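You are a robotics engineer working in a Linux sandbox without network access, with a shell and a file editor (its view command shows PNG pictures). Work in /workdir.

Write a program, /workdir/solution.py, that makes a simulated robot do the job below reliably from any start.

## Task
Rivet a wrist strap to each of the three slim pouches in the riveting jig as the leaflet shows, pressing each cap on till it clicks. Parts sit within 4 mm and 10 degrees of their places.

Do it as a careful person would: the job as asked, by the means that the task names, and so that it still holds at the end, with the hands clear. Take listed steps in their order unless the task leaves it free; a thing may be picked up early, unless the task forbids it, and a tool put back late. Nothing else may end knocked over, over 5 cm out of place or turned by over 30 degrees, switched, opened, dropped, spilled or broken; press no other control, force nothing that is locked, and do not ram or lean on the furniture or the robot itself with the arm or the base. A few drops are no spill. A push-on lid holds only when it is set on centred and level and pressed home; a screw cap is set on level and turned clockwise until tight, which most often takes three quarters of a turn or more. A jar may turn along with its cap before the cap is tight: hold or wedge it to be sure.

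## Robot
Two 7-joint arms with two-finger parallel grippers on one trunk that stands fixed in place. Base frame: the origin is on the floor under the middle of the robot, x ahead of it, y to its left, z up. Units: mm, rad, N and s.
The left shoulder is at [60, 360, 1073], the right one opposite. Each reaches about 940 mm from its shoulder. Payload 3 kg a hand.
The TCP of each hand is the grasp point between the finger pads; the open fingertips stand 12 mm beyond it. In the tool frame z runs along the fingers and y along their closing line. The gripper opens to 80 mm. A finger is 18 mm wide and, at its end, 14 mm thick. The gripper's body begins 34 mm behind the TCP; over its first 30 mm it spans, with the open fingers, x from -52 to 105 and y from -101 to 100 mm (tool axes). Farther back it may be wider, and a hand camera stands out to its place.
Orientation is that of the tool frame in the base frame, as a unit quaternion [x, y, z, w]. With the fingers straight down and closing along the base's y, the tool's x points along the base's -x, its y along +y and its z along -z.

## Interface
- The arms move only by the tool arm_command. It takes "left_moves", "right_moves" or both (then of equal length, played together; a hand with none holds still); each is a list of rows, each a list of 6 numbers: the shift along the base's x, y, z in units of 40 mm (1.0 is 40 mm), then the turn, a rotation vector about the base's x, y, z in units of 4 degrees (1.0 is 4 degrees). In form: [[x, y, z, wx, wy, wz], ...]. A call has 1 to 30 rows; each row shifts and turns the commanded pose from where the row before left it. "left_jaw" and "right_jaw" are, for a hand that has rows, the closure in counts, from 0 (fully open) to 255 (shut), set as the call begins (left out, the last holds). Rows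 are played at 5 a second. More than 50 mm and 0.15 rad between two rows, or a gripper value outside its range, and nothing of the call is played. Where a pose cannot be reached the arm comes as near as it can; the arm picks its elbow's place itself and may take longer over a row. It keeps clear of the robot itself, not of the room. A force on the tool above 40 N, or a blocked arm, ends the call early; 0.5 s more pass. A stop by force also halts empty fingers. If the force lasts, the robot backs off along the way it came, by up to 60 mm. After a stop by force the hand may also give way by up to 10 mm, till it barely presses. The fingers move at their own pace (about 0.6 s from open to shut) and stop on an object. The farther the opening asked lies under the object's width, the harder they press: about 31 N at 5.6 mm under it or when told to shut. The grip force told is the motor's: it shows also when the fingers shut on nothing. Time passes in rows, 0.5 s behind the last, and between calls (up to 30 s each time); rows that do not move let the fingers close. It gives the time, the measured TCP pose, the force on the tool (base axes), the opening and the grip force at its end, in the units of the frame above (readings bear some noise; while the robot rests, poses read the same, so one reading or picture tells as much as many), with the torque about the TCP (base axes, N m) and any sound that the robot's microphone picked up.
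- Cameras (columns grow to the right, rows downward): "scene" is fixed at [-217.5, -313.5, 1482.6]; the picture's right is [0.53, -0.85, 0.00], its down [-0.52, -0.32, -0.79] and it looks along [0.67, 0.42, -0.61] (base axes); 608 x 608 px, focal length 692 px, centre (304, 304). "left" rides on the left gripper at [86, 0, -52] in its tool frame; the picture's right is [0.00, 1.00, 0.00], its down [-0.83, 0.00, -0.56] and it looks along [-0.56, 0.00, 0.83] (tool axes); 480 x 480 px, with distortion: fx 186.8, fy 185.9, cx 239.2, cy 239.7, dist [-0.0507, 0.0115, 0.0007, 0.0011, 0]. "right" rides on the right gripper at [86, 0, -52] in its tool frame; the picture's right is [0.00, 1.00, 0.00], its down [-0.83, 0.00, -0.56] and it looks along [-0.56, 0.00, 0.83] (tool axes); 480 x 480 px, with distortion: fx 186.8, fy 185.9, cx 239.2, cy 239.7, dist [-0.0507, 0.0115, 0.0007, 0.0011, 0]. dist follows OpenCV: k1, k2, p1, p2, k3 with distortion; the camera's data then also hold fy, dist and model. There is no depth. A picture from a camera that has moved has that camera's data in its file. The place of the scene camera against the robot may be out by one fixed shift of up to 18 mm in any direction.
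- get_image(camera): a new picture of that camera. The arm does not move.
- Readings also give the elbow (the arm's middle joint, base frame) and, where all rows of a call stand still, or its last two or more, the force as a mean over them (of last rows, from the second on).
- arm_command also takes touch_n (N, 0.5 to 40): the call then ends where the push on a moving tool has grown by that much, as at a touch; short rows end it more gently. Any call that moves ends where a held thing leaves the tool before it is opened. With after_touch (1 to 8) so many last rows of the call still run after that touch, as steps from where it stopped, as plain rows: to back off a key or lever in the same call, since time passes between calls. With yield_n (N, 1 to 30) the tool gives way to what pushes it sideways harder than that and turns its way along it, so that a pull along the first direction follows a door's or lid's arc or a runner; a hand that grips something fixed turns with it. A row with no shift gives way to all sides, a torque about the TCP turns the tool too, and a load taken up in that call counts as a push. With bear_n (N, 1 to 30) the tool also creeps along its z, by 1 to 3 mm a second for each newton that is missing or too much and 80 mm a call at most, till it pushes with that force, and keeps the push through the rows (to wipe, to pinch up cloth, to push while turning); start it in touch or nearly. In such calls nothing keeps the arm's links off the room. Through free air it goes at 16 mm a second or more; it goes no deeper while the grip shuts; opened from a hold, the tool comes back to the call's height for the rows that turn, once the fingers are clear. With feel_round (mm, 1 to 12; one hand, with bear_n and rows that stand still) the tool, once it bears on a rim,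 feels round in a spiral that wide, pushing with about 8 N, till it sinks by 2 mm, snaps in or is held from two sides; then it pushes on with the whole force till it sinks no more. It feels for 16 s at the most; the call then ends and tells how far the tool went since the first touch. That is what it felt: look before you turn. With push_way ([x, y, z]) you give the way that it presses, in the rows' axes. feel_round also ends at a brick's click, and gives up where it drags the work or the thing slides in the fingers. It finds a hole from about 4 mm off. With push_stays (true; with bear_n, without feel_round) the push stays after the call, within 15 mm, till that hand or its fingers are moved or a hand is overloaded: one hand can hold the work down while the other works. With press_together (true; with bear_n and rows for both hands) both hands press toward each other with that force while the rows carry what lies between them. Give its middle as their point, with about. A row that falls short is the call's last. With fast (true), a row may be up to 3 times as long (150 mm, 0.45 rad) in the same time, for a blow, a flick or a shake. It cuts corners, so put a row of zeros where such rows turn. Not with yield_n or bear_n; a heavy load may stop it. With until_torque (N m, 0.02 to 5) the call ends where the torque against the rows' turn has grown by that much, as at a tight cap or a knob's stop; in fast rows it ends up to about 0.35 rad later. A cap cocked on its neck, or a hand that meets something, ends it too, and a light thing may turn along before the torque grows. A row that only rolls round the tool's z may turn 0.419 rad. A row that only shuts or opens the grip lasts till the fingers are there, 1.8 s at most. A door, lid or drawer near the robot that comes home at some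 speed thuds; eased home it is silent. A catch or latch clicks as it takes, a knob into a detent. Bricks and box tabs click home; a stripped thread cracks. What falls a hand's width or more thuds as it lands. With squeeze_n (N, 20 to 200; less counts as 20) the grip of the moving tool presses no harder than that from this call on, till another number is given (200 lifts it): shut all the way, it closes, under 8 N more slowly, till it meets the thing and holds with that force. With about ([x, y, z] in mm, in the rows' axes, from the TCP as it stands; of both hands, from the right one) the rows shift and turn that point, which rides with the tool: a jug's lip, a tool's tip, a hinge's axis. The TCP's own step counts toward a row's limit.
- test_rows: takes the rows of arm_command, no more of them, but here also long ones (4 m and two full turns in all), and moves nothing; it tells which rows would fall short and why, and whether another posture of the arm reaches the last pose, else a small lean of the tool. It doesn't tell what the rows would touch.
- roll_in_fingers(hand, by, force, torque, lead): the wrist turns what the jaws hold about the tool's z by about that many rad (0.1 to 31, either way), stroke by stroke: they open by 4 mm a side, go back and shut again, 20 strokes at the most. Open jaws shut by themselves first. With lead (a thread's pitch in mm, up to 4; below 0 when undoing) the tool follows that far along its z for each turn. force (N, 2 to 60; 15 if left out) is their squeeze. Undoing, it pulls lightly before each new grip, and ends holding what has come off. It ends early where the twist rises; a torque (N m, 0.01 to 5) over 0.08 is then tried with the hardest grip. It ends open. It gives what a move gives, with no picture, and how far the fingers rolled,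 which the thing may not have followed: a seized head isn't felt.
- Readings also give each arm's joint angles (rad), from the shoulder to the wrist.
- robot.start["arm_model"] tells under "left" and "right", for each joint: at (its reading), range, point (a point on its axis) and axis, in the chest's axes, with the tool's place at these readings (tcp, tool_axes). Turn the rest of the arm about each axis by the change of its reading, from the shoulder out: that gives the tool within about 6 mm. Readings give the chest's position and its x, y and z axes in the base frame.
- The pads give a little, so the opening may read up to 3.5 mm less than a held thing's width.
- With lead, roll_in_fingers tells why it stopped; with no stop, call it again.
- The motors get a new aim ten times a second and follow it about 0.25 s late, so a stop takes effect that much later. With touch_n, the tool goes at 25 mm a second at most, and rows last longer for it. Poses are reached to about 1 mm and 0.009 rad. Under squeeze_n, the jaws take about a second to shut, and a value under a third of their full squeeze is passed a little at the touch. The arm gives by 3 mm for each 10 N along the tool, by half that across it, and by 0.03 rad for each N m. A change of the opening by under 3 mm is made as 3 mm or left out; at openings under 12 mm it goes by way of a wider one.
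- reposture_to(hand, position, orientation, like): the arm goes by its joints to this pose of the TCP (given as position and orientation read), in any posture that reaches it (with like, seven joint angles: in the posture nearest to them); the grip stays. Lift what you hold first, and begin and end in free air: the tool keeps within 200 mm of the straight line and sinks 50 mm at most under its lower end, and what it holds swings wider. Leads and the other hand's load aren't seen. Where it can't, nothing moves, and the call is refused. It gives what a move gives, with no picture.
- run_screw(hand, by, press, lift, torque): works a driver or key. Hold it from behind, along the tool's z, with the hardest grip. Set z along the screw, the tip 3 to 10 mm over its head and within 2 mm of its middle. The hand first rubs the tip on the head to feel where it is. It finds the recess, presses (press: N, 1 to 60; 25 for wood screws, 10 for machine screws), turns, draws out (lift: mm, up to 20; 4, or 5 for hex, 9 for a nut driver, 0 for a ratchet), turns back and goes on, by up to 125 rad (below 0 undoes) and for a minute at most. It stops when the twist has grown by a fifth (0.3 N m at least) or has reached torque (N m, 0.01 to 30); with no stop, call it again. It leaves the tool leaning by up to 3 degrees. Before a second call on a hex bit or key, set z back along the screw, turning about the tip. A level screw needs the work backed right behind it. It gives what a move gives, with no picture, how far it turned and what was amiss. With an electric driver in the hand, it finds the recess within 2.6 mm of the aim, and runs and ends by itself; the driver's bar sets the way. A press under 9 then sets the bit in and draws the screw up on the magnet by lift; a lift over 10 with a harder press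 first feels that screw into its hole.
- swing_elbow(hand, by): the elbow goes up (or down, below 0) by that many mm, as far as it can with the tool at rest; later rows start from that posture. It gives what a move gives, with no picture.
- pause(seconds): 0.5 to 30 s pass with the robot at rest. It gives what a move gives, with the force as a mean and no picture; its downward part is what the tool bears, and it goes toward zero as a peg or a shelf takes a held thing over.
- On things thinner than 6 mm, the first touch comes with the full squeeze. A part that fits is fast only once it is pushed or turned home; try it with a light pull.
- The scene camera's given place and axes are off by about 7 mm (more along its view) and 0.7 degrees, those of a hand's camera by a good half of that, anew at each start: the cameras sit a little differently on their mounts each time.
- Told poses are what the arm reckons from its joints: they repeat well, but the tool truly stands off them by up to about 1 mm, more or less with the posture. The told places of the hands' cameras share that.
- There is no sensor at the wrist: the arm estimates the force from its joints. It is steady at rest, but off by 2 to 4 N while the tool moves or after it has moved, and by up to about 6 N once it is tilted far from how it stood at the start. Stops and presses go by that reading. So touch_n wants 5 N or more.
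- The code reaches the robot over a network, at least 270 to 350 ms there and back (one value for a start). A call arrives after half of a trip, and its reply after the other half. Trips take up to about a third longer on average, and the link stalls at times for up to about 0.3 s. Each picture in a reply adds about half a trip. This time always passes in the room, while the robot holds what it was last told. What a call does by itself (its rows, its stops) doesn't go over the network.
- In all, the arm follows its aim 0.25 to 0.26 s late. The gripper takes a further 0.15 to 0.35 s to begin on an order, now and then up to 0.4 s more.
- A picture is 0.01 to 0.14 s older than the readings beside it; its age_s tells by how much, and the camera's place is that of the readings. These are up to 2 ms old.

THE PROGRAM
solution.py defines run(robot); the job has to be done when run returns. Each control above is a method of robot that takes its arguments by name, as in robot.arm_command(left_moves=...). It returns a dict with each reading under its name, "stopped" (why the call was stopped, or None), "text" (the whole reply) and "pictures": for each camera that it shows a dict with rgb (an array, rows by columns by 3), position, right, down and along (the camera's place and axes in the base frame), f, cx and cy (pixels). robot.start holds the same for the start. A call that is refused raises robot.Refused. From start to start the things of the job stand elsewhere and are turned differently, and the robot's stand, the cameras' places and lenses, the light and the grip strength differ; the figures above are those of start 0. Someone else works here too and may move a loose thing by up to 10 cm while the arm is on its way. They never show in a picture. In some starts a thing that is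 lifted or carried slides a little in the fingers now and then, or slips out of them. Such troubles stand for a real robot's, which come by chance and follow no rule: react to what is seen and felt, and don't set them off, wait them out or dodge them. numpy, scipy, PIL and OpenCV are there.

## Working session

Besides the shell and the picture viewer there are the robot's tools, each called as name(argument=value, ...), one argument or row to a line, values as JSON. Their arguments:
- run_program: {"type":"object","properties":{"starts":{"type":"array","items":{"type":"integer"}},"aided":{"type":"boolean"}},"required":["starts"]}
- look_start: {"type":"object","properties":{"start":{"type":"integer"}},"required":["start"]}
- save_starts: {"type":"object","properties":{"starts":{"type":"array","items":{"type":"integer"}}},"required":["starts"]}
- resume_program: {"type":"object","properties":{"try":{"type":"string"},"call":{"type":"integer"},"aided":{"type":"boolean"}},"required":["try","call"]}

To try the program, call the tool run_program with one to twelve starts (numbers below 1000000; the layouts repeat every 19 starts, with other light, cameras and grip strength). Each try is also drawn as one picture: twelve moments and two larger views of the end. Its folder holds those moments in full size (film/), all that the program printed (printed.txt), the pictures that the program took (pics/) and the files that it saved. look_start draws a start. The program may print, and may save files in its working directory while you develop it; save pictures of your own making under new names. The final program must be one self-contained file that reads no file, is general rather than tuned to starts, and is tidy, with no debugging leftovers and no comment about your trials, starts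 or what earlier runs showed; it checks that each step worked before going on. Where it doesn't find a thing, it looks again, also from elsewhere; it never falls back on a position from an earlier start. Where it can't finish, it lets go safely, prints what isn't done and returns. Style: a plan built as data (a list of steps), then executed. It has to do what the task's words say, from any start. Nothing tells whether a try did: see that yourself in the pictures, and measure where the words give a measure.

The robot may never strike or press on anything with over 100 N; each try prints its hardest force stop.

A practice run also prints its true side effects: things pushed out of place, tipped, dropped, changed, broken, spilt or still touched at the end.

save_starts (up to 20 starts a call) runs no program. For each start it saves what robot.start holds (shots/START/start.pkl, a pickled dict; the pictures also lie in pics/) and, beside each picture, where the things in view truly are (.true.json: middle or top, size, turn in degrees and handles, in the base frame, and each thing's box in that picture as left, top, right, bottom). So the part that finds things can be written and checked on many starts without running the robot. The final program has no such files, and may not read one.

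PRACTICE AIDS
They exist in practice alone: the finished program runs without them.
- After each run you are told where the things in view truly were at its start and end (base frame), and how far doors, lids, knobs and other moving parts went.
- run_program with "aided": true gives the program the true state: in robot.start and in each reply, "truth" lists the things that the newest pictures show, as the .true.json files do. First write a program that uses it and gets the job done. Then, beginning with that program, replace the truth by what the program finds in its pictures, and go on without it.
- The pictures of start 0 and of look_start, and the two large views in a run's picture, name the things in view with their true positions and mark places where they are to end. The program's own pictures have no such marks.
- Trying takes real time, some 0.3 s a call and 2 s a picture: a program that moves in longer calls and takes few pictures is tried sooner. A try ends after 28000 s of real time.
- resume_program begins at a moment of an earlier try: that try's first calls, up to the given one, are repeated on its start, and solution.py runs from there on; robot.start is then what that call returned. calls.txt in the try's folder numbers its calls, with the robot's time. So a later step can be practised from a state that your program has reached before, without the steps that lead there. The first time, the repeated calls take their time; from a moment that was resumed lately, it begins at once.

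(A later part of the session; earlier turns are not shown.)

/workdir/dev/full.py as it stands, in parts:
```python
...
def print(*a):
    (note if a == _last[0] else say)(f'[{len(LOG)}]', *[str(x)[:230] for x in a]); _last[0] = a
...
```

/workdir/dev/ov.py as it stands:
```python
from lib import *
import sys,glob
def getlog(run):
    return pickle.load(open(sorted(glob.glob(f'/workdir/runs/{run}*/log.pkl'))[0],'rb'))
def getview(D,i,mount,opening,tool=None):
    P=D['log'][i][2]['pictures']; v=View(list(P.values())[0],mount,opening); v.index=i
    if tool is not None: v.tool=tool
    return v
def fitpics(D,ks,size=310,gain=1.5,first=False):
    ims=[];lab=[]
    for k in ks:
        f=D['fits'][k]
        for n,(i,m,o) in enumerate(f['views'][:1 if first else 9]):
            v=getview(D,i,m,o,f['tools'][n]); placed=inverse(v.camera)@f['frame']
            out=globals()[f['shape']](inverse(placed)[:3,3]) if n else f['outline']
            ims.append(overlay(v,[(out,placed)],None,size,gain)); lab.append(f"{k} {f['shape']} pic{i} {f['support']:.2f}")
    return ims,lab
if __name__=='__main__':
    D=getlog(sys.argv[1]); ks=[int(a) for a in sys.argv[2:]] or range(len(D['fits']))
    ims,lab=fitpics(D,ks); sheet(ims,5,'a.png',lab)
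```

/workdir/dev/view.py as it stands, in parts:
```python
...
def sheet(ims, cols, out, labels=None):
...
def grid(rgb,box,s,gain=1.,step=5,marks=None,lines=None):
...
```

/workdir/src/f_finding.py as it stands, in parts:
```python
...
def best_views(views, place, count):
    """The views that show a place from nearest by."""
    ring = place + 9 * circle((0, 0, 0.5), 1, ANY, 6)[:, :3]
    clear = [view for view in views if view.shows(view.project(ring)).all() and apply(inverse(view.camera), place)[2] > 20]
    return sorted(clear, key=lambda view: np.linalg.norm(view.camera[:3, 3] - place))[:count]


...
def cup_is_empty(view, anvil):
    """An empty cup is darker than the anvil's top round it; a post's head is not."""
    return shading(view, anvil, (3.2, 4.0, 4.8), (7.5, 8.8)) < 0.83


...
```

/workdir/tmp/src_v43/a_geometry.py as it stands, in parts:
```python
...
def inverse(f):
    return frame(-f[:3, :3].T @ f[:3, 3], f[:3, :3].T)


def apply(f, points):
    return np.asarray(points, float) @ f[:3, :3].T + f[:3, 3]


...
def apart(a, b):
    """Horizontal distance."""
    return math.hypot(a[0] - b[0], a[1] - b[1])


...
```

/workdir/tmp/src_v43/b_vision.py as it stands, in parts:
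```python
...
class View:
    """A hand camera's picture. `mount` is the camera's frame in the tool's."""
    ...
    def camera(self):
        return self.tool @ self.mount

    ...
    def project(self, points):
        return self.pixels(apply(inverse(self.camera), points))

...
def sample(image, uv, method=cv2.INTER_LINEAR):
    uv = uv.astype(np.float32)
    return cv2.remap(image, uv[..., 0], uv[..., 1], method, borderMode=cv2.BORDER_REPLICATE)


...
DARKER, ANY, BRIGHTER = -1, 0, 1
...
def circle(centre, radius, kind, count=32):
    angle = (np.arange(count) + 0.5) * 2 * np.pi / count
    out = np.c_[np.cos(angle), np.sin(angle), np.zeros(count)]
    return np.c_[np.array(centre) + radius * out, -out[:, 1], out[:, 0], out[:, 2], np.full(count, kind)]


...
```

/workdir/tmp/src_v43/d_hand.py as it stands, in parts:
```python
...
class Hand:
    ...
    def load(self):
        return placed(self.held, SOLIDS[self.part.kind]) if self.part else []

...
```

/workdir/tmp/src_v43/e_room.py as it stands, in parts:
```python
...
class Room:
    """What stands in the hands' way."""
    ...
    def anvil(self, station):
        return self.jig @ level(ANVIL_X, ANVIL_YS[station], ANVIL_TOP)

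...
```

```bash
cd /workdir && for s in 4 10 14; do echo "#### $s"; grep -v "^  fit" runs/044_start$s/notes.txt | sed -n '/post let go/,$p' | cut -c1-170 | head -45; done; sed -n 1,30p src/c_shapes.py; sed -n 25,60p src/e_room.py
```

```text
#### 4
post let go ([412.0, 62.0, 762.0], 97) [420.  65. 757.]
== set a post into the middle anvil (call 65)
  #65 t=124.8 r [329.8, -560.2, 1000.2] F [-0.4, 0.8, 0.5] w 0.0   
  #66 t=127.9 l [396.3, 127.7, 857.8] F [0.4, 0.8, 0.2] w 79.6 {'left_jaw': 0}  
  #68 t=130.1 l [396.0, 4.9, 858.2] F [1.2, 1.1, 0.5] w 79.6 {'left_jaw': 0}  
  #70 t=132.8 l [495.4, 5.1, 858.3] F [1.3, 0.4, 0.9] w 79.6 {'left_jaw': 0}  
  #72 t=135.5 l [496.4, 123.2, 857.7] F [-0.1, 0.0, 0.4] w 79.6 {'left_jaw': 0}  
  #74 t=140.5 l [331.2, 560.8, 999.5] F [-0.2, -0.5, -0.6] w 79.6   
  #75 t=142.8 r [446.6, -337.3, 896.2] F [-0.2, -1.2, 0.6] w 30.0 {'right_jaw': 159}  
  #76 t=144.8 r [366.6, -114.3, 792.5] F [0.6, 0.9, 1.0] w 30.0 {'right_jaw': 159}  
  #78 t=147.4 r [306.9, -102.5, 793.2] F [-0.4, -0.6, 2.4] w 30.0 {'right_jaw': 159}  
  #80 t=151.1 r [306.9, -125.6, 791.8] F [0.0, 0.4, 0.9] w 30.0 {'right_jaw': 159}  
examined post [ 295.63 -113.25  740.15] -> [ 295.24 -116.6   740.15] 0 0 0.09610383179294874
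  #82 t=155.0 r [445.7, -343.1, 896.0] F [0.8, 1.5, 0.3] w 30.0   
  #83 t=157.0 r [329.9, -560.2, 998.0] F [0.2, 1.2, -0.5] w 30.0   
  #84 t=161.3 l [566.7, 462.0, 815.4] F [0.5, -1.0, -0.3] w 29.8 {'left_jaw': 159}  
  #86 t=163.8 l [579.8, 400.9, 815.1] F [-1.0, 0.2, -1.2] w 29.8 {'left_jaw': 159}  
  #88 t=166.3 l [445.1, 389.8, 814.7] F [1.2, -1.2, -0.3] w 29.8 {'left_jaw': 159}  
  #89 t=168.4 l [579.9, 377.7, 814.3] F [0.1, -0.6, 0.1] w 29.8 {'left_jaw': 159}  
examined post [567.84 389.67 762.15] -> [561.59 391.36 762.15] 0 0 0.1743735724599417
  #91 t=171.5 l [506.1, 297.4, 815.1] F [1.4, 0.2, -1.2] w 29.8 {'left_jaw': 159}  
  #93 t=174.0 l [446.2, 309.2, 814.6] F [-0.6, -0.3, 0.3] w 29.8 {'left_jaw': 159}  
  #95 t=177.8 l [445.7, 286.1, 814.5] F [-0.8, -0.1, -0.7] w 29.8 {'left_jaw': 159}  
examined post [434.49 297.96 762.15] -> [432.66 300.   764.84] 165 44 0.13948043
  #97 t=180.9 l [454.2, 270.9, 810.0] F [-1.3, 0.4, 0.1] w 29.8 {'left_jaw': 159}  
  #99 t=183.4 l [392.9, 281.7, 809.3] F [0.9, -0.6, 0.4] w 29.8 {'left_jaw': 159}  
  #101 t=187.3 l [393.6, 259.0, 810.1] F [0.3, -0.4, -0.7] w 29.8 {'left_jaw': 159}  
examined post [382.03 270.88 757.15] -> [397.01 277.06 763.74] 180 41 0.25219756
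  #103 t=193.1 l [544.3, 293.1, 814.6] F [-0.1, 1.4, -0.1] w 29.8 {'left_jaw': 159}  
  #105 t=195.8 l [484.4, 304.9, 814.4] F [0.0, 0.4, 0.0] w 29.8 {'left_jaw': 159}  
  #107 t=199.4 l [486.5, 282.8, 814.0] F [0.1, 1.2, -0.4] w 29.8 {'left_jaw': 159}  
examined post [473.49 293.53 762.15] -> [479.41 288.61 762.15] 0 0 0.2144205323385965
  #109 t=203.0 l [328.5, 559.4, 999.4] F [-0.4, -0.1, 0.6] w 29.8   
  #110 t=205.9 r [471.2, -195.7, 817.3] F [1.0, -0.4, 0.6] w 30.0 {'right_jaw': 159}  
  #112 t=208.4 r [411.9, -184.4, 817.3] F [0.9, 0.8, 0.6] w 30.0 {'right_jaw': 159}  
  #114 t=212.1 r [411.9, -206.5, 816.9] F [0.6, 0.8, -0.1] w 30.0 {'right_jaw': 159}  
examined post [ 399.26 -194.09  764.65] -> [ 402.65 -196.11  764.65] 0 0 0.24478090441927616
  #116 t=216.5 r [329.9, -560.5, 998.4] F [0.5, 0.3, -0.4] w 30.0   
  #117 t=219.8 l [440.5, 302.0, 805.7] F [0.3, 0.4, 0.0] w 29.8 {'left_jaw': 159}  
  #119 t=222.2 l [378.5, 311.9, 804.5] F [1.3, -0.4, -0.2] w 29.8 {'left_jaw': 159}  
  #121 t=226.9 l [378.0, 289.1, 805.7] F [0.7, 1.0, -0.4] w 29.8 {'left_jaw': 159}  
examined post [366.98 300.86 752.65] -> [360.93 295.39 752.65] 0 0 0.07081220042302988
  #123 t=231.1 l [370.8, 624.3, 857.9] F [0.4, -0.2, -0.1] w 80.0 {'left_jaw': 0}  
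  #125 t=234.2 l [550.7, 625.5, 857.6] F [0.2, -0.9, -1.1] w 80.0 {'left_jaw': 0}  
  #127 t=236.9 l [371.5, 465.1, 858.0] F [0.1, 1.0, 0.6] w 80.0 {'left_jaw': 0}  
#### 10
post let go ([522.0, 172.0, 762.0], 96) [519. 165. 757.]
== set a post into the middle anvil (call 80)
  #80 t=156.2 l [494.5, 224.0, 857.0] F [-0.2, 0.8, 0.8] w 79.9 {'left_jaw': 0}  
  #82 t=158.8 l [495.6, 105.3, 857.1] F [-0.7, 1.1, 0.0] w 79.9 {'left_jaw': 0}  
  #84 t=161.6 l [595.2, 102.9, 857.8] F [-0.4, 1.0, -0.1] w 79.9 {'left_jaw': 0}  
  #86 t=163.5 l [595.3, 224.6, 857.8] F [-1.2, -0.3, 2.9] w 79.9 {'left_jaw': 0}  
  #88 t=166.8 l [467.4, -13.1, 792.1] F [-0.9, 2.3, -0.8] w 29.8 {'left_jaw': 159}  
  #90 t=169.3 l [406.6, -1.5, 793.1] F [-0.5, -0.2, 1.8] w 29.8 {'left_jaw': 159}  
  #92 t=173.1 l [406.6, -23.9, 791.8] F [-0.4, 2.9, 1.3] w 29.8 {'left_jaw': 159}  
examined post [395.03 -12.79 739.98] -> [393.15 -14.89 739.98] 0 0 0.03545212375735968
  #94 t=177.6 l [498.8, 364.9, 813.5] F [-1.7, 2.4, 1.2] w 29.8 {'left_jaw': 159}  
  #96 t=180.9 l [438.6, 377.4, 815.3] F [0.3, 0.0, 1.6] w 29.8 {'left_jaw': 159}  
  #98 t=184.6 l [438.9, 353.7, 814.6] F [1.5, 1.7, 2.2] w 29.8 {'left_jaw': 159}  
examined post [426.52 365.34 761.98] -> [421.36 366.62 739.98] 0 0 0.32518528892712356
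  #100 t=188.7 l [329.8, 559.5, 998.9] F [-3.1, 0.8, 1.7] w 29.8   
  #101 t=192.2 r [670.7, -188.2, 801.5] F [-1.5, 0.3, 0.7] w 29.8 {'right_jaw': 159}  
  #103 t=194.7 r [611.0, -177.6, 800.8] F [1.0, -0.5, 1.0] w 29.8 {'right_jaw': 159}  
  #105 t=198.4 r [611.0, -200.4, 801.3] F [-1.0, 0.2, -0.3] w 29.8 {'right_jaw': 159}  
examined post [ 598.23 -188.98  748.98] -> [ 591.8  -182.94  748.98] 0 0 0.17186850701390832
  #107 t=203.5 r [332.9, -560.1, 999.0] F [-0.9, 1.9, -0.3] w 29.8   
  #108 t=205.9 l [498.1, 363.9, 791.8] F [-0.5, 1.0, 1.5] w 29.8 {'left_jaw': 159}  
  #110 t=208.5 l [439.2, 374.6, 793.4] F [-2.0, 0.4, 1.8] w 29.8 {'left_jaw': 159}  
  #112 t=212.2 l [437.6, 353.6, 792.1] F [-0.9, 1.3, 2.7] w 29.8 {'left_jaw': 159}  
examined post [426.53 363.84 739.98] -> [419.8  368.84 739.98] 0 0 0.37872161351242534
  #114 t=215.9 l [569.9, 398.7, 813.7] F [-1.3, -0.7, 0.4] w 29.8 {'left_jaw': 159}  
  #116 t=218.5 l [510.4, 409.9, 814.5] F [-1.2, 0.1, 1.1] w 29.8 {'left_jaw': 159}  
  #118 t=222.3 l [510.4, 386.1, 814.3] F [0.3, 0.2, 0.7] w 29.8 {'left_jaw': 159}  
examined post [498.39 398.63 761.98] -> [492.2  393.72 761.98] 0 0 0.15622948616381524
  #120 t=225.5 l [330.8, 560.8, 999.5] F [0.6, 0.9, 0.7] w 29.8   
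  #121 t=229.9 r [659.4, -91.2, 802.5] F [0.6, 1.5, -0.4] w 29.8 {'right_jaw': 159}  
  #123 t=233.2 r [625.7, -137.7, 799.2] F [1.3, 0.3, 1.1] w 29.8 {'right_jaw': 159}  
  #125 t=237.0 r [609.7, -122.7, 800.7] F [1.2, -0.4, -0.5] w 29.8 {'right_jaw': 159}  
examined post [ 608.53 -139.44  748.98] -> [ 602.51 -133.59  748.98] 0 0 0.021653324818997483
  #127 t=241.9 r [330.6, -558.6, 999.2] F [-0.4, 1.2, -0.4] w 29.8   
  #128 t=245.1 l [670.3, 561.0, 814.2] F [-2.6, 2.4, 2.0] w 29.8 {'left_jaw': 159}  
  #130 t=247.4 l [543.9, 532.0, 814.8] F [-1.2, 0.7, -0.1] w 29.8 {'left_jaw': 159}  
  #131 t=249.0 l [682.8, 501.2, 814.1] F [-1.9, 0.6, 1.3] w 29.8 {'left_jaw': 159}  
  #133 t=251.6 l [545.5, 490.5, 814.9] F [-2.0, 1.8, 1.3] w 29.8 {'left_jaw': 159}  
  #134 t=253.6 l [681.8, 479.8, 814.1] F [-0.4, -0.4, 1.8] w 29.8 {'left_jaw': 159}  
examined post [670.52 490.82 761.98] -> [664.41 484.7  761.98] 0 0 0.16496272988193814
  #136 t=257.5 l [468.4, 724.4, 857.1] F [1.0, 1.1, 1.0] w 79.9 {'left_jaw': 0}  
  #138 t=259.9 l [649.6, 724.4, 858.0] F [-2.5, 0.0, 1.7] w 79.9 {'left_jaw': 0}  
  #140 t=262.4 l [469.3, 564.1, 857.3] F [-0.7, -0.1, 1.1] w 79.9 {'left_jaw': 0}  
  #142 t=264.7 l [650.3, 564.7, 857.8] F [-1.5, 0.8, 2.2] w 79.9 {'left_jaw': 0}  
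  #144 t=267.3 l [469.1, 404.0, 857.7] F [-1.4, 0.5, 1.7] w 79.9 {'left_jaw': 0}  
#### 14
post let go ([426.0, 117.0, 762.0], 95) [420. 116. 757.]
== set a post into the middle anvil (call 54)
  #54 t=108.2 r [330.6, -561.6, 1000.6] F [-0.3, -0.4, 0.3] w 0.0   
  #55 t=111.9 l [395.4, 174.6, 857.3] F [1.1, 2.2, -1.1] w 79.9 {'left_jaw': 0}  
  #57 t=113.9 l [394.6, 54.2, 857.2] F [0.7, 2.4, 0.0] w 79.9 {'left_jaw': 0}  
  #59 t=116.7 l [494.6, 53.3, 858.0] F [1.2, 0.7, -0.8] w 79.9 {'left_jaw': 0}  
  #61 t=118.7 l [493.9, 174.9, 857.7] F [0.7, 0.2, -1.1] w 79.9 {'left_jaw': 0}  
  #63 t=122.8 l [368.7, -61.8, 792.6] F [-0.6, 2.4, -1.3] w 29.8 {'left_jaw': 159}  
  #65 t=126.4 l [306.7, -50.4, 792.6] F [1.6, 0.3, 0.9] w 29.8 {'left_jaw': 159}  
  #67 t=130.2 l [308.3, -73.8, 792.1] F [1.1, 0.8, -0.6] w 29.8 {'left_jaw': 159}  
examined post [295.96 -61.65 739.97] -> [295.38 -64.65 739.97] 0 0 0.07552940254565162
  #69 t=135.2 l [455.7, 370.5, 791.7] F [0.4, 1.2, -0.7] w 29.8 {'left_jaw': 159}  
  #71 t=138.6 l [396.2, 384.8, 793.7] F [2.3, 1.1, -0.3] w 29.8 {'left_jaw': 159}  
  #73 t=142.4 l [396.7, 360.2, 792.0] F [1.1, 3.4, -1.8] w 29.8 {'left_jaw': 159}  
examined post [384.59 372.13 739.97] -> [387.43 365.98 739.97] 0 0 0.17498466484058375
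  #75 t=145.6 l [485.7, 350.8, 814.5] F [1.5, 1.2, 0.2] w 29.8 {'left_jaw': 159}  
  #77 t=148.4 l [426.0, 362.6, 815.1] F [2.2, 1.8, -1.6] w 29.8 {'left_jaw': 159}  
  #79 t=152.3 l [426.7, 339.8, 814.9] F [0.6, 2.4, -1.6] w 29.8 {'left_jaw': 159}  
examined post [414.66 351.23 761.97] -> [410.15 346.73 763.75] -135 40 0.2200716
  #81 t=155.4 l [501.0, 379.4, 792.3] F [-1.1, 1.4, 1.3] w 29.8 {'left_jaw': 159}  
  #83 t=158.1 l [440.4, 390.6, 792.5] F [1.5, -0.5, 2.2] w 29.8 {'left_jaw': 159}  
  #85 t=161.9 l [441.3, 368.5, 792.6] F [1.0, 2.1, -1.4] w 29.8 {'left_jaw': 159}  
examined post [429.57 379.77 739.97] -> [435.93 374.01 739.97] 0 0 0.21898014848408168
  #87 t=165.1 l [604.6, 410.5, 814.3] F [0.4, 1.4, 0.8] w 29.8 {'left_jaw': 159}  
  #89 t=167.3 l [543.7, 461.0, 815.2] F [0.9, 2.0, 1.3] w 29.8 {'left_jaw': 159}  
  #91 t=170.5 l [528.0, 394.8, 815.3] F [1.0, 0.6, -0.9] w 29.8 {'left_jaw': 159}  
examined post [588.45 416.27 761.97] -> [590.98 422.17 761.97] 0 0 0.2106072102798082
  #93 t=173.1 l [435.0, 364.4, 792.5] F [2.3, 2.5, -0.4] w 29.8 {'left_jaw': 159}  
  #95 t=175.7 l [375.2, 375.9, 793.0] F [3.3, -0.1, 0.1] w 29.8 {'left_jaw': 159}  
  #97 t=179.5 l [375.1, 353.3, 792.2] F [2.3, 1.2, 0.6] w 29.8 {'left_jaw': 159}  
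examined post [363.61 364.56 739.97] -> [365.32 353.47 756.97] 0 0 0.30748094398156334
  #99 t=183.2 l [448.2, 346.5, 815.1] F [0.2, 3.0, 0.3] w 29.8 {'left_jaw': 159}  
  #101 t=185.7 l [389.3, 357.2, 814.6] F [0.9, 3.8, 0.6] w 29.8 {'left_jaw': 159}  
  #103 t=189.5 l [389.1, 335.4, 814.1] F [2.1, 2.0, -0.1] w 29.8 {'left_jaw': 159}  
examined post [377.17 346.61 761.97] -> [374.73 342.43 762.25] -90 44 0.2951085
  #105 t=193.8 l [369.9, 674.8, 857.3] F [2.2, -0.1, 0.7] w 79.9 {'left_jaw': 0}  
  #107 t=196.2 l [549.9, 675.4, 857.0] F [0.0, 2.5, 0.5] w 79.9 {'left_jaw': 0}  
  #109 t=198.9 l [370.2, 515.7, 857.7] F [3.1, 1.5, 0.3] w 79.9 {'left_jaw': 0}  
  #111 t=201.3 l [550.3, 515.1, 858.0] F [-0.7, 0.4, -3.1] w 79.9 {'left_jaw': 0}  
  #113 t=204.0 l [330.0, 560.3, 999.2] F [2.1, 0.8, 0.3] w 79.9   
  #114 t=209.3 r [330.6, 354.3, 856.9] F [-0.6, -0.4, -1.2] w 79.8 {'right_jaw': 0}  
  #116 t=215.0 r [330.7, -560.9, 999.9] F [-0.6, 1.4, 0.4] w 79.8   
  #117 t=217.5 l [550.9, 355.7, 857.6] F [1.8, 2.4, -0.3] w 79.9 {'left_jaw': 0}  
  #119 t=220.0 l [370.6, 195.3, 857.9] F [0.0, 0.7, 0.0] w 79.9 {'left_jaw': 0}  
  #121 t=222.5 l [551.5, 195.6, 857.8] F [0.0, 2.8, 0.3] w 79.9 {'left_jaw': 0}  


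# ---------------------------------------------------------------- the things
# Each has its own frame, with z up from its underside. The pouch and the tab
# have their origin at the hole; x points away from the robot when they lie in
# the jig.

TABLE_ABOUT = 740.0
LOW_THINGS_TOP = 34.0
TABLE_TOP = ((-220.0, 235.0), (-480.0, 720.0))
BOARD = (95.0, 85.0, 9.0)
BOARD_ROWS, TAB_X, TAB_Z, CAP_X, CAP_Z = (50.0, 0.0, -50.0), -33.5, 21.0, 62.3, 19.0
PLATE = (105.0, 150.0, 10.0)
ANVIL_X, ANVIL_YS, ANVIL_TOP, CUP_FLOOR = -45.8, (-95.0, 0.0, 95.0), 19.6, 16.8
POST_HEAD, POST_LENGTH = 3.0, 15.0
FLAP_LOW, FLAP_TOP = 9.5, 12.5
POUCH_LOW, POUCH_HIGH = (-12.6, -16.8, 0.0), (138.2, 38.7, 22.0)
POUCH_MIDDLE = (62.8, 10.95)
TAB_THICK, TAB_RING, TAB_STUD = 3.5, -24.7, -44.2
CAP_RESTING, CAP_TOP, CAP_MIDDLE = 28.0, 7.3, np.array([0, 0, 3.4])
CAP_PROFILE = ((6.4, 0.0), (6.4, 4.8), (5.7, 6.0), (4.2, 6.8), (2.2, 7.2), (0.5, CAP_TOP))
HEAD_PROFILE = ((4.8, 0.0), (5.6, 0.8), (6.0, 1.8), (6.0, POST_HEAD))
PROFILES = {'post': (*HEAD_PROFILE, (2.0, POST_LENGTH)), 'cap': CAP_PROFILE}


def skirted(outline, eye, drop):
    """The outline of a slab: where a side faces the eye, its lower edge bounds the slab."""
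    outline = outline.copy()
    outline[facing(outline, eye) > 0, 2] -= drop
    return outline
    return [box((-radius, -0.415 * radius, low), (radius, 0.415 * radius, high), level(0, 0, 0, yaw)) for yaw in (0, 45, 90, 135)]


LEAFLET = frame((112, 0, 0), turn(0, 21.3, 0))
LEAFLET_HALF = 210.0
TALL_THINGS = [
    box((-1, -LEAFLET_HALF, 0), (4, LEAFLET_HALF, 320), LEAFLET),
    box((0, -120, 0), (130, 120, 320), LEAFLET),
    box((233, -2000, -500), (900, 2000, 2000)),
    box((187, -2000, -500), (900, -485, 2000)),
]
TABLE = [box((TABLE_TOP[0][0], TABLE_TOP[1][0], -50), (TABLE_TOP[0][1], TABLE_TOP[1][1], 0))]
JIG_SOLID = [box((-PLATE[0], -PLATE[1], 0), PLATE), box((112, -LEAFLET_HALF, 0), (233, LEAFLET_HALF, 4))] + [
    part for y in ANVIL_YS for part in (
        box((ANVIL_X - 10, y - 10, 0), (ANVIL_X + 10, y + 10, ANVIL_TOP)), box((-101, y - 12, 0), (-82, y + 12, 28)),
        box((75, y - 25, 0), (81, y - 19, 28)), box((75, y + 42, 0), (81, y + 48, 28)))]
BOARD_SOLID = [box((-BOARD[0], -BOARD[1], 0), BOARD)] + [
    part for y in BOARD_ROWS for part in (
        box((CAP_X - 4, y - 4, 0), (CAP_X + 4, y + 4, CAP_Z + 3)), box((-96, y - 8, 0), (TAB_X - 3, y + 8, TAB_Z)),
        box((-6, y - 9, 0), (12, y + 9, BOARD[2] + 2)))]
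SOLIDS = {
    'post': [box((-6, -6, 0), (6, 6, POST_HEAD)), box((-2, -2, 0), (2, 2, POST_LENGTH))],
    'pouch': [box((x, POUCH_LOW[1], POUCH_HIGH[2] - top), (end, POUCH_HIGH[1], top))
              for x, end, top in ((25, POUCH_HIGH[0], POUCH_HIGH[2]), (POUCH_LOW[0], 14, FLAP_TOP), (14, 25, 17))],
    'tab': [box((-14, -11, 0), (11, 11, TAB_THICK)), box((-55, -9, 0), (-14, 9, 5)), box((-100, -10, -14), (-55, 10, 5)),
            box((-125, -18, -21), (-100, 18, -10)), box((-164, -18, -21), (-125, 18, -20))],
    'cap': [box((-6.6, -6.6, 0), (6.6, 6.6, 7))],
}
FLAT_BOXES = {'post': 0, 'pouch': 3, 'tab': 1, 'cap': 0}
HAND_SOLID = [
    box((-20, -103, -107), (20, 103, -34)), box((-32, -32, -112), (32, 32, -88)),
    box((-52, -17, -81), (-20, 17, -44)),
    box((77, -13, -83), (112, 13, -48)), box((20, -6, -101), (80, 6, -70)),
    box((-31, -93, -153), (31, -30, -110)), box((-7, 30, -128), (7, 104, -106)),
] + round_box(45, -300, -110)
SIDESTEPS = ((0, 0), (15, 0), (35, 0), (0, 25), (0, 50), (5, 75), (0, 100))
```

```bash
cd /workdir && grep -h -B1 "slipped out" runs/0{26,27,29,31,35,36,37,38,39,41,42,43}_*/notes.txt 2>/dev/null | grep -v "^--" | cut -c1-140 | head -80; cd dev; cat > t129.py <<'EOF'
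from ov import *
import view as V
ims=[];lab=[]
for run,calls,p in (('044_start4',(67,69,71,73),(412,62,762)),('044_start10',(81,83,85,87),(522,172,762)),('044_start14',(56,58,60,62),(426,117,762))):
    D=getlog(run)
    mounts={}
    for f in D['fits']:
        for i,m,o in f['views']: mounts.setdefault(list(D['log'][i][2]['pictures'])[0],[]).append((i,m))
    n=0
    for i in range(calls[0]-2,calls[-1]+2):
        P=D['log'][i][2].get('pictures')
        if D['log'][i][0]!='get_image' or not P: continue
        name=list(P)[0]; m=min(mounts[name],key=lambda im:abs(im[0]-i))[1]
        v=getview(D,i,m,80); u=v.project(np.array([p],float))[0]; r=int(22*v.focal[0]/apply(inverse(v.camera),p)[2])
        if n<4: ims.append(V.grid(v.rgb,(int(u[0]-r),int(u[1]-r),int(u[0]+r),int(u[1]+r)),250/(2*r),1.3,0,[])); lab.append(f'{run} {i}'); n+=1
sheet(ims,4,'a.png',lab)
EOF
python t129.py
```

```text
  #177 t=319.8 l [476.4, 378.1, 795.1] F [0.3, -2.7, -1.2] w 39.6   
[178] lay a pouch over the right post: the pouch slipped out of the fingers
  #197 t=351.6 l [472.9, 118.7, 800.2] F [-0.5, 1.6, 11.8] w 39.8   
[198] lay a pouch over the right post: the pouch slipped out of the fingers
  #223 t=398.6 r [429.9, -122.6, 813.3] F [-2.1, -0.4, -0.4] w 13.7   
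[224] lay a strap tab over the middle post: the tab slipped out of the fingers
  #250 t=453.5 r [419.3, 94.7, 813.2] F [-0.7, 0.4, -1.5] w 13.7   
[251] lay a strap tab over the middle post: the tab slipped out of the fingers
  #195 t=386.2 l [542.0, 81.8, 795.0] F [-1.2, 1.2, 0.8] w 40.6   
[196] lay a pouch over the right post: the pouch slipped out of the fingers
  #269 t=507.3 l [504.5, -90.4, 812.6] F [-1.4, 0.5, -0.2] w 14.8   
[270] lay a strap tab over the left post: the tab slipped out of the fingers
  #388 t=739.1 l [468.4, 240.2, 796.7] F [-2.3, -1.6, 1.6] w 13.9   
[389] lay a strap tab over the left post: the tab slipped out of the fingers
  #504 t=963.5 l [481.0, 84.2, 814.3] F [-1.6, 0.5, -0.7] w 13.9   
[505] lay a strap tab over the left post: the tab slipped out of the fingers
  #124 t=220.9 l [510.1, 225.0, 794.8] F [-1.5, 0.8, -0.7] w 39.6   
[125] lay a pouch over the middle post: the pouch slipped out of the fingers
  #143 t=251.9 l [475.8, 319.1, 795.9] F [-0.8, 1.6, -0.4] w 39.9   
[144] lay a pouch over the middle post: the pouch slipped out of the fingers
  #265 t=451.1 r [489.8, -29.5, 813.9] F [0.0, 0.5, 0.5] w 13.8   
[266] lay a strap tab over the left post: the tab slipped out of the fingers
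  #390 t=688.1 r [470.1, 64.1, 792.3] F [-0.1, 0.4, 0.0] w 13.8   
[391] lay a strap tab over the middle post: the tab slipped out of the fingers
  #739 t=1344.5 r [487.1, 45.9, 797.3] F [-0.6, 1.3, 0.2] w 6.3   
[740] set a cap on the left post: the cap slipped out of the fingers
  #764 t=1386.3 l [482.3, 88.8, 795.6] F [0.6, -0.5, -1.2] w 6.3   
[765] set a cap on the left post: the cap slipped out of the fingers
  #113 t=201.8 l [491.2, 271.0, 794.1] F [-0.3, 0.4, 0.6] w 39.4   
[114] lay a pouch over the left post: the pouch slipped out of the fingers
  #162 t=287.4 l [458.3, 357.0, 795.2] F [0.0, 0.0, 1.1] w 39.5   
[163] lay a pouch over the left post: the pouch slipped out of the fingers
  #294 t=531.9 r [472.7, -33.6, 795.7] F [-1.1, 0.4, -0.7] w 6.2   
[295] set a cap on the right post: the cap slipped out of the fingers
  #315 t=563.2 r [424.8, 69.1, 799.1] F [-1.7, 0.8, -0.9] w 6.0   
[316] set a cap on the right post: the cap slipped out of the fingers
  #138 t=286.9 r [612.4, -92.0, 795.8] F [-0.2, -0.9, -1.6] w 0.0   
[139] set a post into the right anvil: the post slipped out of the fingers
  #207 t=406.3 l [575.0, 347.4, 794.3] F [-2.4, 0.4, -0.1] w 40.6   
[208] lay a pouch over the middle post: the pouch slipped out of the fingers
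  #240 t=462.7 l [646.7, 366.2, 794.6] F [-3.0, -0.2, -1.1] w 39.4   
[241] lay a pouch over the right post: the pouch slipped out of the fingers
  #287 t=544.1 l [524.9, -163.2, 814.3] F [-3.1, -0.5, -0.3] w 14.9   
[288] lay a strap tab over the middle post: the tab slipped out of the fingers
  #394 t=755.8 l [536.7, -97.5, 813.2] F [-1.0, -1.3, -0.1] w 14.9   
[395] lay a strap tab over the middle post: the tab slipped out of the fingers
  #180 t=340.1 l [564.6, 330.4, 796.3] F [-0.7, 0.8, 0.2] w 39.3   
[181] lay a pouch over the right post: the pouch slipped out of the fingers
  #213 t=397.7 l [556.9, 48.1, 815.5] F [-0.5, 0.3, 0.5] w 13.7   
[214] lay a strap tab over the left post: the tab slipped out of the fingers
  #338 t=635.5 r [519.3, 165.0, 790.9] F [0.4, 1.2, 0.2] w 13.7   
[339] lay a strap tab over the middle post: the tab slipped out of the fingers
  #203 t=369.8 r [388.7, -205.6, 813.2] F [-2.2, 0.2, 0.6] w 15.1   
[204] lay a strap tab over the middle post: the tab slipped out of the fingers
  #65 t=110.2 r [420.8, 110.2, 795.8] F [-2.2, -0.5, -0.1] w 0.0   
[66] set a post into the left anvil: the post slipped out of the fingers
  #194 t=357.0 r [496.0, -167.1, 813.9] F [-0.8, -0.9, 0.8] w 14.0   
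[195] lay a strap tab over the middle post: the tab slipped out of the fingers
  #286 t=555.2 r [484.0, -48.2, 814.9] F [0.2, 1.8, 0.2] w 13.8   
[287] lay a strap tab over the right post: the tab slipped out of the fingers
  #62 t=125.7 l [406.3, 81.4, 797.4] F [-0.4, -0.6, -0.9] w 0.0   
[63] set a post into the left anvil: the post slipped out of the fingers
  #272 t=526.1 r [413.2, -132.1, 816.0] F [0.1, -1.0, -2.5] w 14.8   
[273] lay a strap tab over the right post: the tab slipped out of the fingers
  #72 t=134.0 r [500.4, -7.7, 796.3] F [-0.2, 0.2, 2.0] w 0.0   
[73] set a post into the middle anvil: the post slipped out of the fingers
  #268 t=492.7 r [656.9, -103.0, 792.1] F [0.9, 0.7, 0.7] w 5.7   
[269] set a cap on the left post: the cap slipped out of the fingers
  #179 t=373.9 l [516.3, 335.2, 786.7] F [-1.0, -3.1, -0.4] w 39.7   
[180] lay a pouch over the right post: the pouch slipped out of the fingers
  #109 t=199.5 r [419.8, 20.5, 795.1] F [1.8, 1.1, -1.6] w 0.0   
[110] set a post into the right anvil: the post slipped out of the fingers
  #248 t=437.4 r [426.2, -24.8, 765.3] F [-0.1, 0.2, 1.1] w 0.0   
[249] set a post into the right anvil: the post slipped out of the fingers
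  #104 t=211.4 r [475.6, -73.4, 771.9] F [-1.1, -0.2, 1.1] w 0.0   
[105] set a post into the right anvil: the post slipped out of the fingers
  #77 t=156.0 r [504.2, 14.4, 796.9] F [0.6, -1.2, 1.4] w 0.0   
[78] set a post into the middle anvil: the post slipped out of the fingers
  #98 t=190.2 r [479.3, -19.9, 795.7] F [0.7, 1.4, 0.8] w 0.0   
[99] set a post into the middle anvil: the post slipped out of the fingers
```

View /workdir/tmp/a.png

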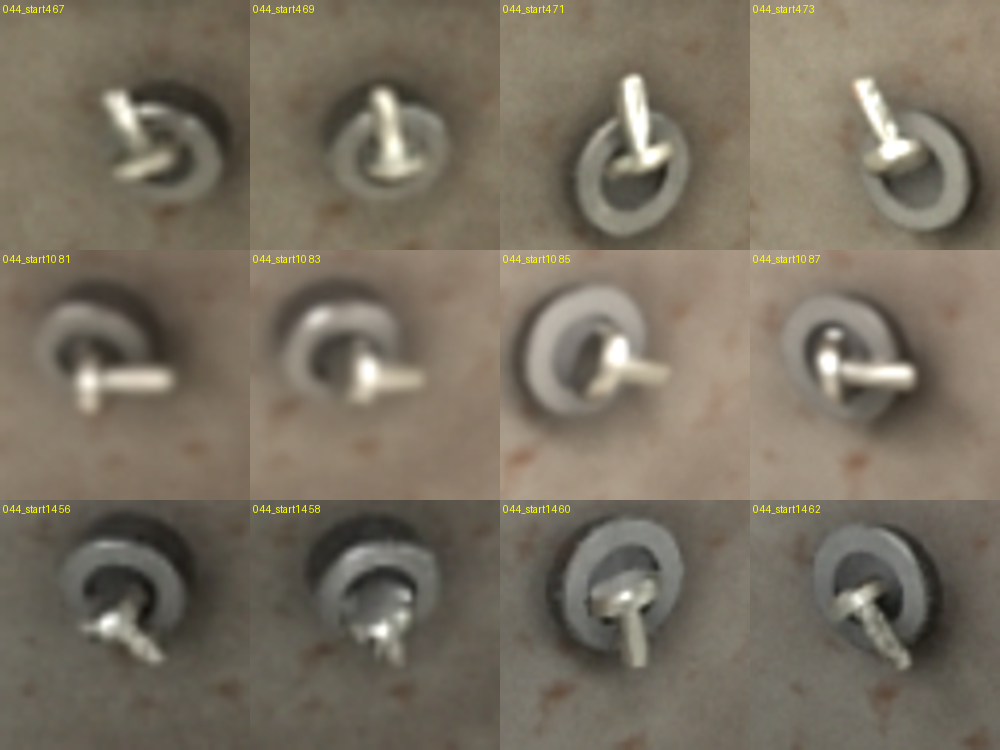

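```bash
cd /workdir && sed -n 135,270p src/e_room.py; cd dev; cat > t130.py <<'EOF'
from ov import *
from multiprocessing import Pool
def one(d):
    run=d.split('/')[-1]
    try: D=pickle.load(open(d+'/log.pkl','rb'))
    except Exception: return []
    if not D.get('rooms'): return []
    mounts={}
    for f in D['fits']:
        for (i,m,o),t in zip(f['views'],f['tools']):
            P=D['log'][i][2]['pictures']; v=View(list(P.values())[0],m,o)
            mounts.setdefault(list(P)[0],[]).append((i,m,t@inverse(v.tool)))
    out=[]
    for i,(name,args,rep) in enumerate(D['log']):
        if name!='get_image' or not rep.get('pictures'): continue
        R=[r for r in D['rooms'] if r['call']<=i]
        if not R or i<24: continue
        S=R[-1]; room=Room(S['jig']); cam=list(rep['pictures'])[0]
        if any(k=='pouch' and s=='fitted' for k,f,s in S['parts']): break
        _,m,corr=min(mounts[cam],key=lambda im:abs(im[0]-i)-1000*(im[0]>i))
        v=getview(D,i,m,80); v.tool=corr@v.tool
        if v.camera[2,3]<room.table+160: continue
        for st in range(3):
            a=room.anvil(st)
            if not best_views([v],a[:3,3],1) or np.linalg.norm(v.camera[:3,3]-a[:3,3])>260: continue
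            fitted=any(k=='post' and apart(f[:3,3],a[:3,3])<5 for k,f,s in S['parts'])
            white=lambda radii,rank,z: np.percentile(sample(v.smooth,v.project(np.vstack([circle(a[:3,3]+(0,0,z),r,ANY,32)[:,:3] for r in radii]))[None]).min(-1),rank)
            out.append((run,i,st,fitted,cup_is_empty(v,a),white((1,2,3,4,5),95,3)/white((7.5,8.8),50,0),round(np.linalg.norm(v.camera[:3,3]-a[:3,3]))))
    return out
if __name__=='__main__':
    ds=sorted(glob.glob('/workdir/runs/044_*')+glob.glob('/workdir/runs/043_*'))
    with Pool(2) as P: O=sum(P.map(one,ds),[])
    import collections
    G=collections.defaultdict(list)
    for run,i,st,fitted,empty,w,dist in O: G[run,st,fitted,(i>50 and '044' in run)].append((i,int(empty),round(float(w),2)))
    for k,v in G.items(): print(k,len(v),'empty',sum(e for _,e,_ in v),'white',np.percentile([w for _,_,w in v],[0,50,100]).round(2))
EOF
python t130.py
```

```text
    def position(self):
        return self.frame[:3, 3]

    @property
    def solid(self):
        return placed(self.frame, SOLIDS[self.kind])

    def spend(self, hand, pose):
        """Note a try at taking the part."""
        self.spent.append((hand, pose))
        self.doubted = len(self.spent) > 1


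class Room:
    """What stands in the hands' way."""

    def __init__(self, jig):
        self.jig, self.board, self.parts = jig, None, []

    @property
    def table(self):
        return self.jig[2, 3]

    @property
    def skyline(self):
        """The height that the low things reach; a pouch that lies on another one raises it."""
        return max([self.table + LOW_THINGS_TOP] + [summit(part.solid) for part in self.parts if (part.kind, part.state) == ('pouch', 'loose')])

    def anvil(self, station):
        return self.jig @ level(ANVIL_X, ANVIL_YS[station], ANVIL_TOP)

    def on_board(self, part):
        return self.board is not None and (np.abs(apply(inverse(self.board), part.position)[:2]) < BOARD[:2]).all()

    def solids(self, but=None):
        """What lies on the table, each with the number of its first boxes that a part can rest on."""
        solids = [(placed(self.jig, JIG_SOLID), 1)] + ([(placed(self.board, BOARD_SOLID), 1)] if self.board is not None else [])
        return solids + [(part.solid, FLAT_BOXES[part.kind]) for part in self.parts if part is not but and part.state != 'held']

    def things(self, but=None):
        return [piece for solid, _ in self.solids(but) for piece in solid]

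    def fixtures(self):
        """The small things that rise from the floor."""
        return [piece for solid, flat in self.solids() for piece in solid[flat:]]

    def floor(self, points, but=None):
        """Height of the table or of the flat thing on it under each point."""
        height = np.full(np.shape(points)[:-1], self.table)
        for middle, half in (piece for solid, flat in self.solids(but) for piece in solid[:flat]):
            over = (np.abs(apply(inverse(middle), points)[..., :2]) < half[:2]).all(-1)
            height = np.where(over, np.maximum(height, middle[2, 3] + half[2]), height)
        return height

    def floors_near(self, place):
        """A place, and beside it one on each other floor that is close by."""
        disc = place[:3, 3] + np.vstack([circle((0, 0, 0), radius, ANY, 24)[:, :3] for radius in (4, 8)])
        heights = self.floor(disc)
        return [place] + [level(*disc[heights == z, :2].mean(0), z) for z in np.unique(heights) if abs(z - place[2, 3]) > 3]

    def bears(self, solid, but=None):
        """Whether a solid would rest on something, rather than float or be sunk into the table."""
        return bottom(solid) > self.table - 7 and gap_between(solid, placed(self.jig, TABLE + TALL_THINGS) + self.things(but)) < 7

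    def gaps(self, hand, poses, opening, load=(), but=None, only_tall=False):
        """For each pose the distance from the tall things, and from the table and what lies on it."""
        solid = hand_solid(opening) + list(load)
        tools = np.array([tool_frame(pose) for pose in poses])
        frames = tools[:, None] @ np.array([middle for middle, _ in solid])
        frames = np.concatenate([frames, [[wrist_frame(hand, tool)] for tool in tools]], 1)
        halves = np.array([half for _, half in solid] + [WRIST_HALF])
        tall = separation(frames, halves, placed(self.jig, TALL_THINGS))
        if only_tall:
            return tall
        bottoms = frames[..., 2, 3] - (np.abs(frames[..., 2, :3]) * halves).sum(-1) - self.skyline
        low = bottoms.min(1)
        close = low < 10
        if close.any():
            deep = bottoms.min(0) < 10
            places = frames[close][:, deep, :3, 3].reshape(-1, 3)
            centre = places.mean(0)
            radius = max(apart(centre, place) for place in places) + np.linalg.norm(halves[deep], axis=1).max() + 10
            low[close] = separation(frames[close][:, deep], halves[deep], placed(self.jig, TABLE) + near(self.things(but), centre, radius))
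        return tall, np.minimum(low, 10)

    def passes(self, hand, way, opening, load, but, needs):
        """Whether the hand keeps the needed gaps all along a way."""
        for a, b in zip(way, way[1:]):
            count = 2 + int(max(np.linalg.norm((b - a)[:3]) / 10, np.abs(b - a)[3:].max() / 4))
            poses = np.linspace(a, b, count)
            tall, low = self.gaps(hand, poses, opening, load, but)
            if tall.min() < needs[0] or low.min() < needs[1] or min(reach_margin(hand, pose) for pose in poses) < needs[2]:
                return False
        return True

    def needs(self, hand, poses, opening, load, but):
        """The gaps to keep near these poses: the usual ones, or less where they leave no more."""
        tall, low = self.gaps(hand, poses, opening, load, but)
        return min(20, tall.min() - 1.5), min(3.5, low.min() - 0.5), min(-10, *(reach_margin(hand, pose) - 5 for pose in poses))

    def way_out(self, hand, pose, opening, load=(), but=None):
        """Poses that lead from a pose up to the height for crossing, from where the hand can draw back."""
        tall, low, reach = self.needs(hand, [pose], opening, load, but)
        outward = math.copysign(1, pose[1] - self.jig[1, 3])
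        rise = self.skyline + 6 - bottom(placed(tool_frame(pose), hand_solid(opening) + list(load)))
        rise = rise if rise > 2 else 0.0
        for squeeze, (back, aside), first in itertools.product((0, 3.5), SIDESTEPS, (rise, min(rise, 13))):
            beside = pose + (-back, aside * outward, 0, 0, 0)
            way = [pose, raised(pose, first), raised(beside, first), raised(beside, rise)]
            drawn = np.r_[min(beside[0], self.jig[0, 3] + 20), way[-1][1:]]
            if self.passes(hand, [way[-1], drawn], opening, load, but, (tall - squeeze, low, -math.inf)) \
                    and self.passes(hand, way, opening, load, but, (tall - squeeze, low, reach)):
                return distinct(way)
        return None

    def allows(self, hand, pose, opening, load=(), but=None, tall=20, low=2.5):
        """Whether the hand can get to a pose with these gaps; the one below it may be 3 mm less."""
        if reach_margin(hand, pose) < 15:
            return False
        gaps = self.gaps(hand, [pose, raised(pose, 3)], opening, load, but)
        return gaps[0].min() >= tall and gaps[1][1] >= low and self.way_out(hand, pose, opening, load, but) is not None

    def route(self, hand, goal, opening, load=(), but=None):
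        """Poses that lead from where the hand is to the goal, over the things and round the leaflet."""
        out, back = self.way_out(hand, hand.pose, opening, load, but), self.way_out(hand, goal, opening, load, but)
        if out and back:
            needs = self.needs(hand, [out[0], out[-1], back[0], back[-1]], opening, load, but)
            if apart(out[0], goal) < 40 and self.passes(hand, [out[0], goal], opening, load, but, needs):
                return [goal]
            for lift, limit in itertools.product((0, 20, 60), (math.inf, 60, 20, -20, -60, -110)):
                ends = [np.r_[min(pose[0], self.jig[0, 3] + limit), raised(pose, lift)[1:]] for pose in (out[-1], back[-1])]
                for bend in ([], [np.r_[self.jig[0, 3] - 20, np.mean(ends, 0)[1:]]]):
                    way = [out[-1], ends[0], *bend, ends[1], back[-1]]
                    if self.passes(hand, way, opening, load, but, needs):
                        return distinct(out + way[1:-1] + back[::-1])[1:] or [goal]
        raise Trouble(f'no clear way for the {hand.name} arm')
('043_start148', 0, False, False) 3 empty 2 white [0.9  0.96 0.99]
('043_start148', 1, False, False) 2 empty 1 white [0.9  0.92 0.95]
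('043_start148', 2, False, False) 1 empty 1 white [0.96 0.96 0.96]
('043_start149', 0, False, False) 3 empty 3 white [0.89 0.91 0.97]
('043_start149', 1, False, False) 2 empty 1 white [0.91 0.92 0.93]
('043_start149', 2, False, False) 1 empty 1 white [0.95 0.95 0.95]
('043_start150', 0, False, False) 6 empty 4 white [0.81 0.94 1.03]
('043_start150', 1, False, False) 4 empty 3 white [0.91 0.93 0.97]
('043_start150', 2, False, False) 2 empty 2 white [0.95 0.96 0.97]
('043_start151', 0, False, False) 3 empty 2 white [0.87 0.95 0.98]
('043_start151', 1, False, False) 2 empty 1 white [0.93 0.93 0.93]
('043_start151', 2, False, False) 1 empty 1 white [0.92 0.92 0.92]
('043_start152', 0, False, False) 3 empty 3 white [0.9  0.92 0.98]
('043_start152', 1, False, False) 2 empty 2 white [0.88 0.9  0.93]
('043_start152', 2, False, False) 1 empty 1 white [0.93 0.93 0.93]
('043_start153', 0, False, False) 3 empty 3 white [0.88 0.92 0.98]
('043_start153', 1, False, False) 2 empty 2 white [0.9  0.91 0.92]
('043_start153', 2, False, False) 2 empty 2 white [0.94 0.94 0.95]
('043_start154', 0, False, False) 4 empty 3 white [0.9 1.  1. ]
('043_start154', 1, False, False) 2 empty 2 white [0.89 0.94 1.  ]
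('043_start154', 2, False, False) 1 empty 1 white [0.93 0.93 0.93]
('043_start155', 0, False, False) 3 empty 2 white [0.89 0.93 0.98]
('043_start155', 1, False, False) 2 empty 2 white [0.87 0.89 0.91]
('043_start155', 2, False, False) 2 empty 2 white [0.94 0.95 0.96]
('043_start156', 0, False, False) 3 empty 2 white [0.88 0.94 0.97]
('043_start156', 1, False, False) 2 empty 1 white [0.89 0.91 0.93]
('043_start156', 2, False, False) 1 empty 1 white [0.89 0.89 0.89]
('043_start156', 2, True, False) 1 empty 0 white [1.32 1.32 1.32]
('043_start157', 0, False, False) 6 empty 5 white [0.88 0.97 1.02]
('043_start157', 1, False, False) 2 empty 2 white [0.88 0.9  0.93]
('043_start157', 2, False, False) 1 empty 1 white [0.91 0.91 0.91]
('043_start157', 1, True, False) 1 empty 0 white [1.71 1.71 1.71]
('043_start158', 0, False, False) 3 empty 2 white [0.91 0.92 0.97]
('043_start158', 1, False, False) 2 empty 1 white [0.9  0.9  0.91]
('043_start158', 2, False, False) 1 empty 1 white [0.93 0.93 0.93]
('043_start159', 0, False, False) 3 empty 3 white [0.87 0.98 1.  ]
('043_start159', 1, False, False) 2 empty 2 white [0.89 0.92 0.96]
('043_start159', 2, False, False) 2 empty 2 white [0.93 0.96 0.98]
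('044_start0', 0, False, False) 3 empty 2 white [0.89 0.96 0.97]
('044_start0', 1, False, False) 2 empty 1 white [0.89 0.92 0.96]
('044_start0', 2, False, False) 2 empty 2 white [0.91 0.96 1.  ]
('044_start0', 0, False, True) 4 empty 4 white [0.8  0.94 1.01]
('044_start0', 1, False, True) 4 empty 0 white [1.35 1.5  1.72]
('044_start0', 2, False, True) 3 empty 2 white [0.89 0.97 1.  ]
('044_start1', 0, False, False) 3 empty 3 white [0.89 0.93 0.99]
('044_start1', 1, False, False) 2 empty 1 white [0.94 0.95 0.96]
('044_start1', 2, False, False) 2 empty 2 white [0.89 0.92 0.95]
('044_start1', 0, False, True) 6 empty 5 white [0.93 0.96 0.99]
('044_start1', 1, False, True) 6 empty 2 white [0.93 1.34 1.48]
('044_start1', 2, False, True) 5 empty 3 white [0.89 0.96 0.99]
('044_start10', 0, False, False) 3 empty 3 white [0.85 0.95 0.97]
('044_start10', 1, False, False) 2 empty 2 white [0.88 0.92 0.95]
('044_start10', 2, False, False) 2 empty 2 white [0.96 0.96 0.96]
('044_start10', 0, False, True) 5 empty 4 white [0.93 0.96 1.02]
('044_start10', 1, False, True) 6 empty 5 white [1.51 1.68 1.93]
('044_start10', 2, False, True) 6 empty 5 white [0.86 0.92 0.98]
('044_start14', 0, False, False) 3 empty 3 white [0.86 0.99 1.03]
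('044_start14', 1, False, False) 2 empty 1 white [0.88 0.94 1.01]
('044_start14', 2, False, False) 2 empty 2 white [0.91 0.94 0.96]
('044_start14', 0, False, True) 9 empty 8 white [0.81 0.96 1.01]
('044_start14', 1, False, True) 9 empty 8 white [1.13 1.55 1.75]
('044_start14', 2, False, True) 6 empty 6 white [0.79 0.91 0.98]
('044_start149', 0, False, False) 3 empty 2 white [0.9  0.95 0.96]
('044_start149', 1, False, False) 2 empty 2 white [0.91 0.93 0.95]
('044_start149', 2, False, False) 1 empty 1 white [0.92 0.92 0.92]
('044_start149', 0, False, True) 4 empty 3 white [0.9  0.97 1.01]
('044_start149', 1, False, True) 4 empty 0 white [1.27 1.44 1.74]
('044_start149', 2, False, True) 4 empty 4 white [0.92 0.92 0.97]
('044_start3', 0, False, False) 3 empty 2 white [0.93 0.95 0.97]
('044_start3', 1, False, False) 2 empty 1 white [0.89 0.92 0.96]
('044_start3', 2, False, False) 1 empty 1 white [0.95 0.95 0.95]
('044_start3', 0, False, True) 4 empty 4 white [0.9  0.94 1.  ]
('044_start3', 1, False, True) 4 empty 0 white [1.22 1.32 1.49]
('044_start3', 2, False, True) 4 empty 4 white [0.85 0.97 0.98]
('044_start4', 0, False, False) 3 empty 3 white [0.86 0.98 0.98]
('044_start4', 1, False, False) 2 empty 2 white [0.85 0.91 0.97]
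('044_start4', 2, False, False) 2 empty 2 white [0.92 0.95 0.98]
('044_start4', 0, False, True) 6 empty 6 white [0.88 0.96 1.  ]
('044_start4', 1, False, True) 6 empty 4 white [1.47 1.83 2.18]
('044_start4', 2, False, True) 6 empty 6 white [0.85 0.92 0.97]
('044_start9', 0, False, False) 3 empty 2 white [0.93 0.93 0.96]
('044_start9', 1, False, False) 2 empty 1 white [0.93 0.93 0.93]
('044_start9', 2, False, False) 2 empty 2 white [0.92 0.94 0.95]
('044_start9', 0, False, True) 5 empty 4 white [0.88 0.98 1.  ]
('044_start9', 1, False, True) 6 empty 5 white [0.89 0.92 0.97]
('044_start9', 2, False, True) 6 empty 5 white [0.88 0.94 0.98]
```

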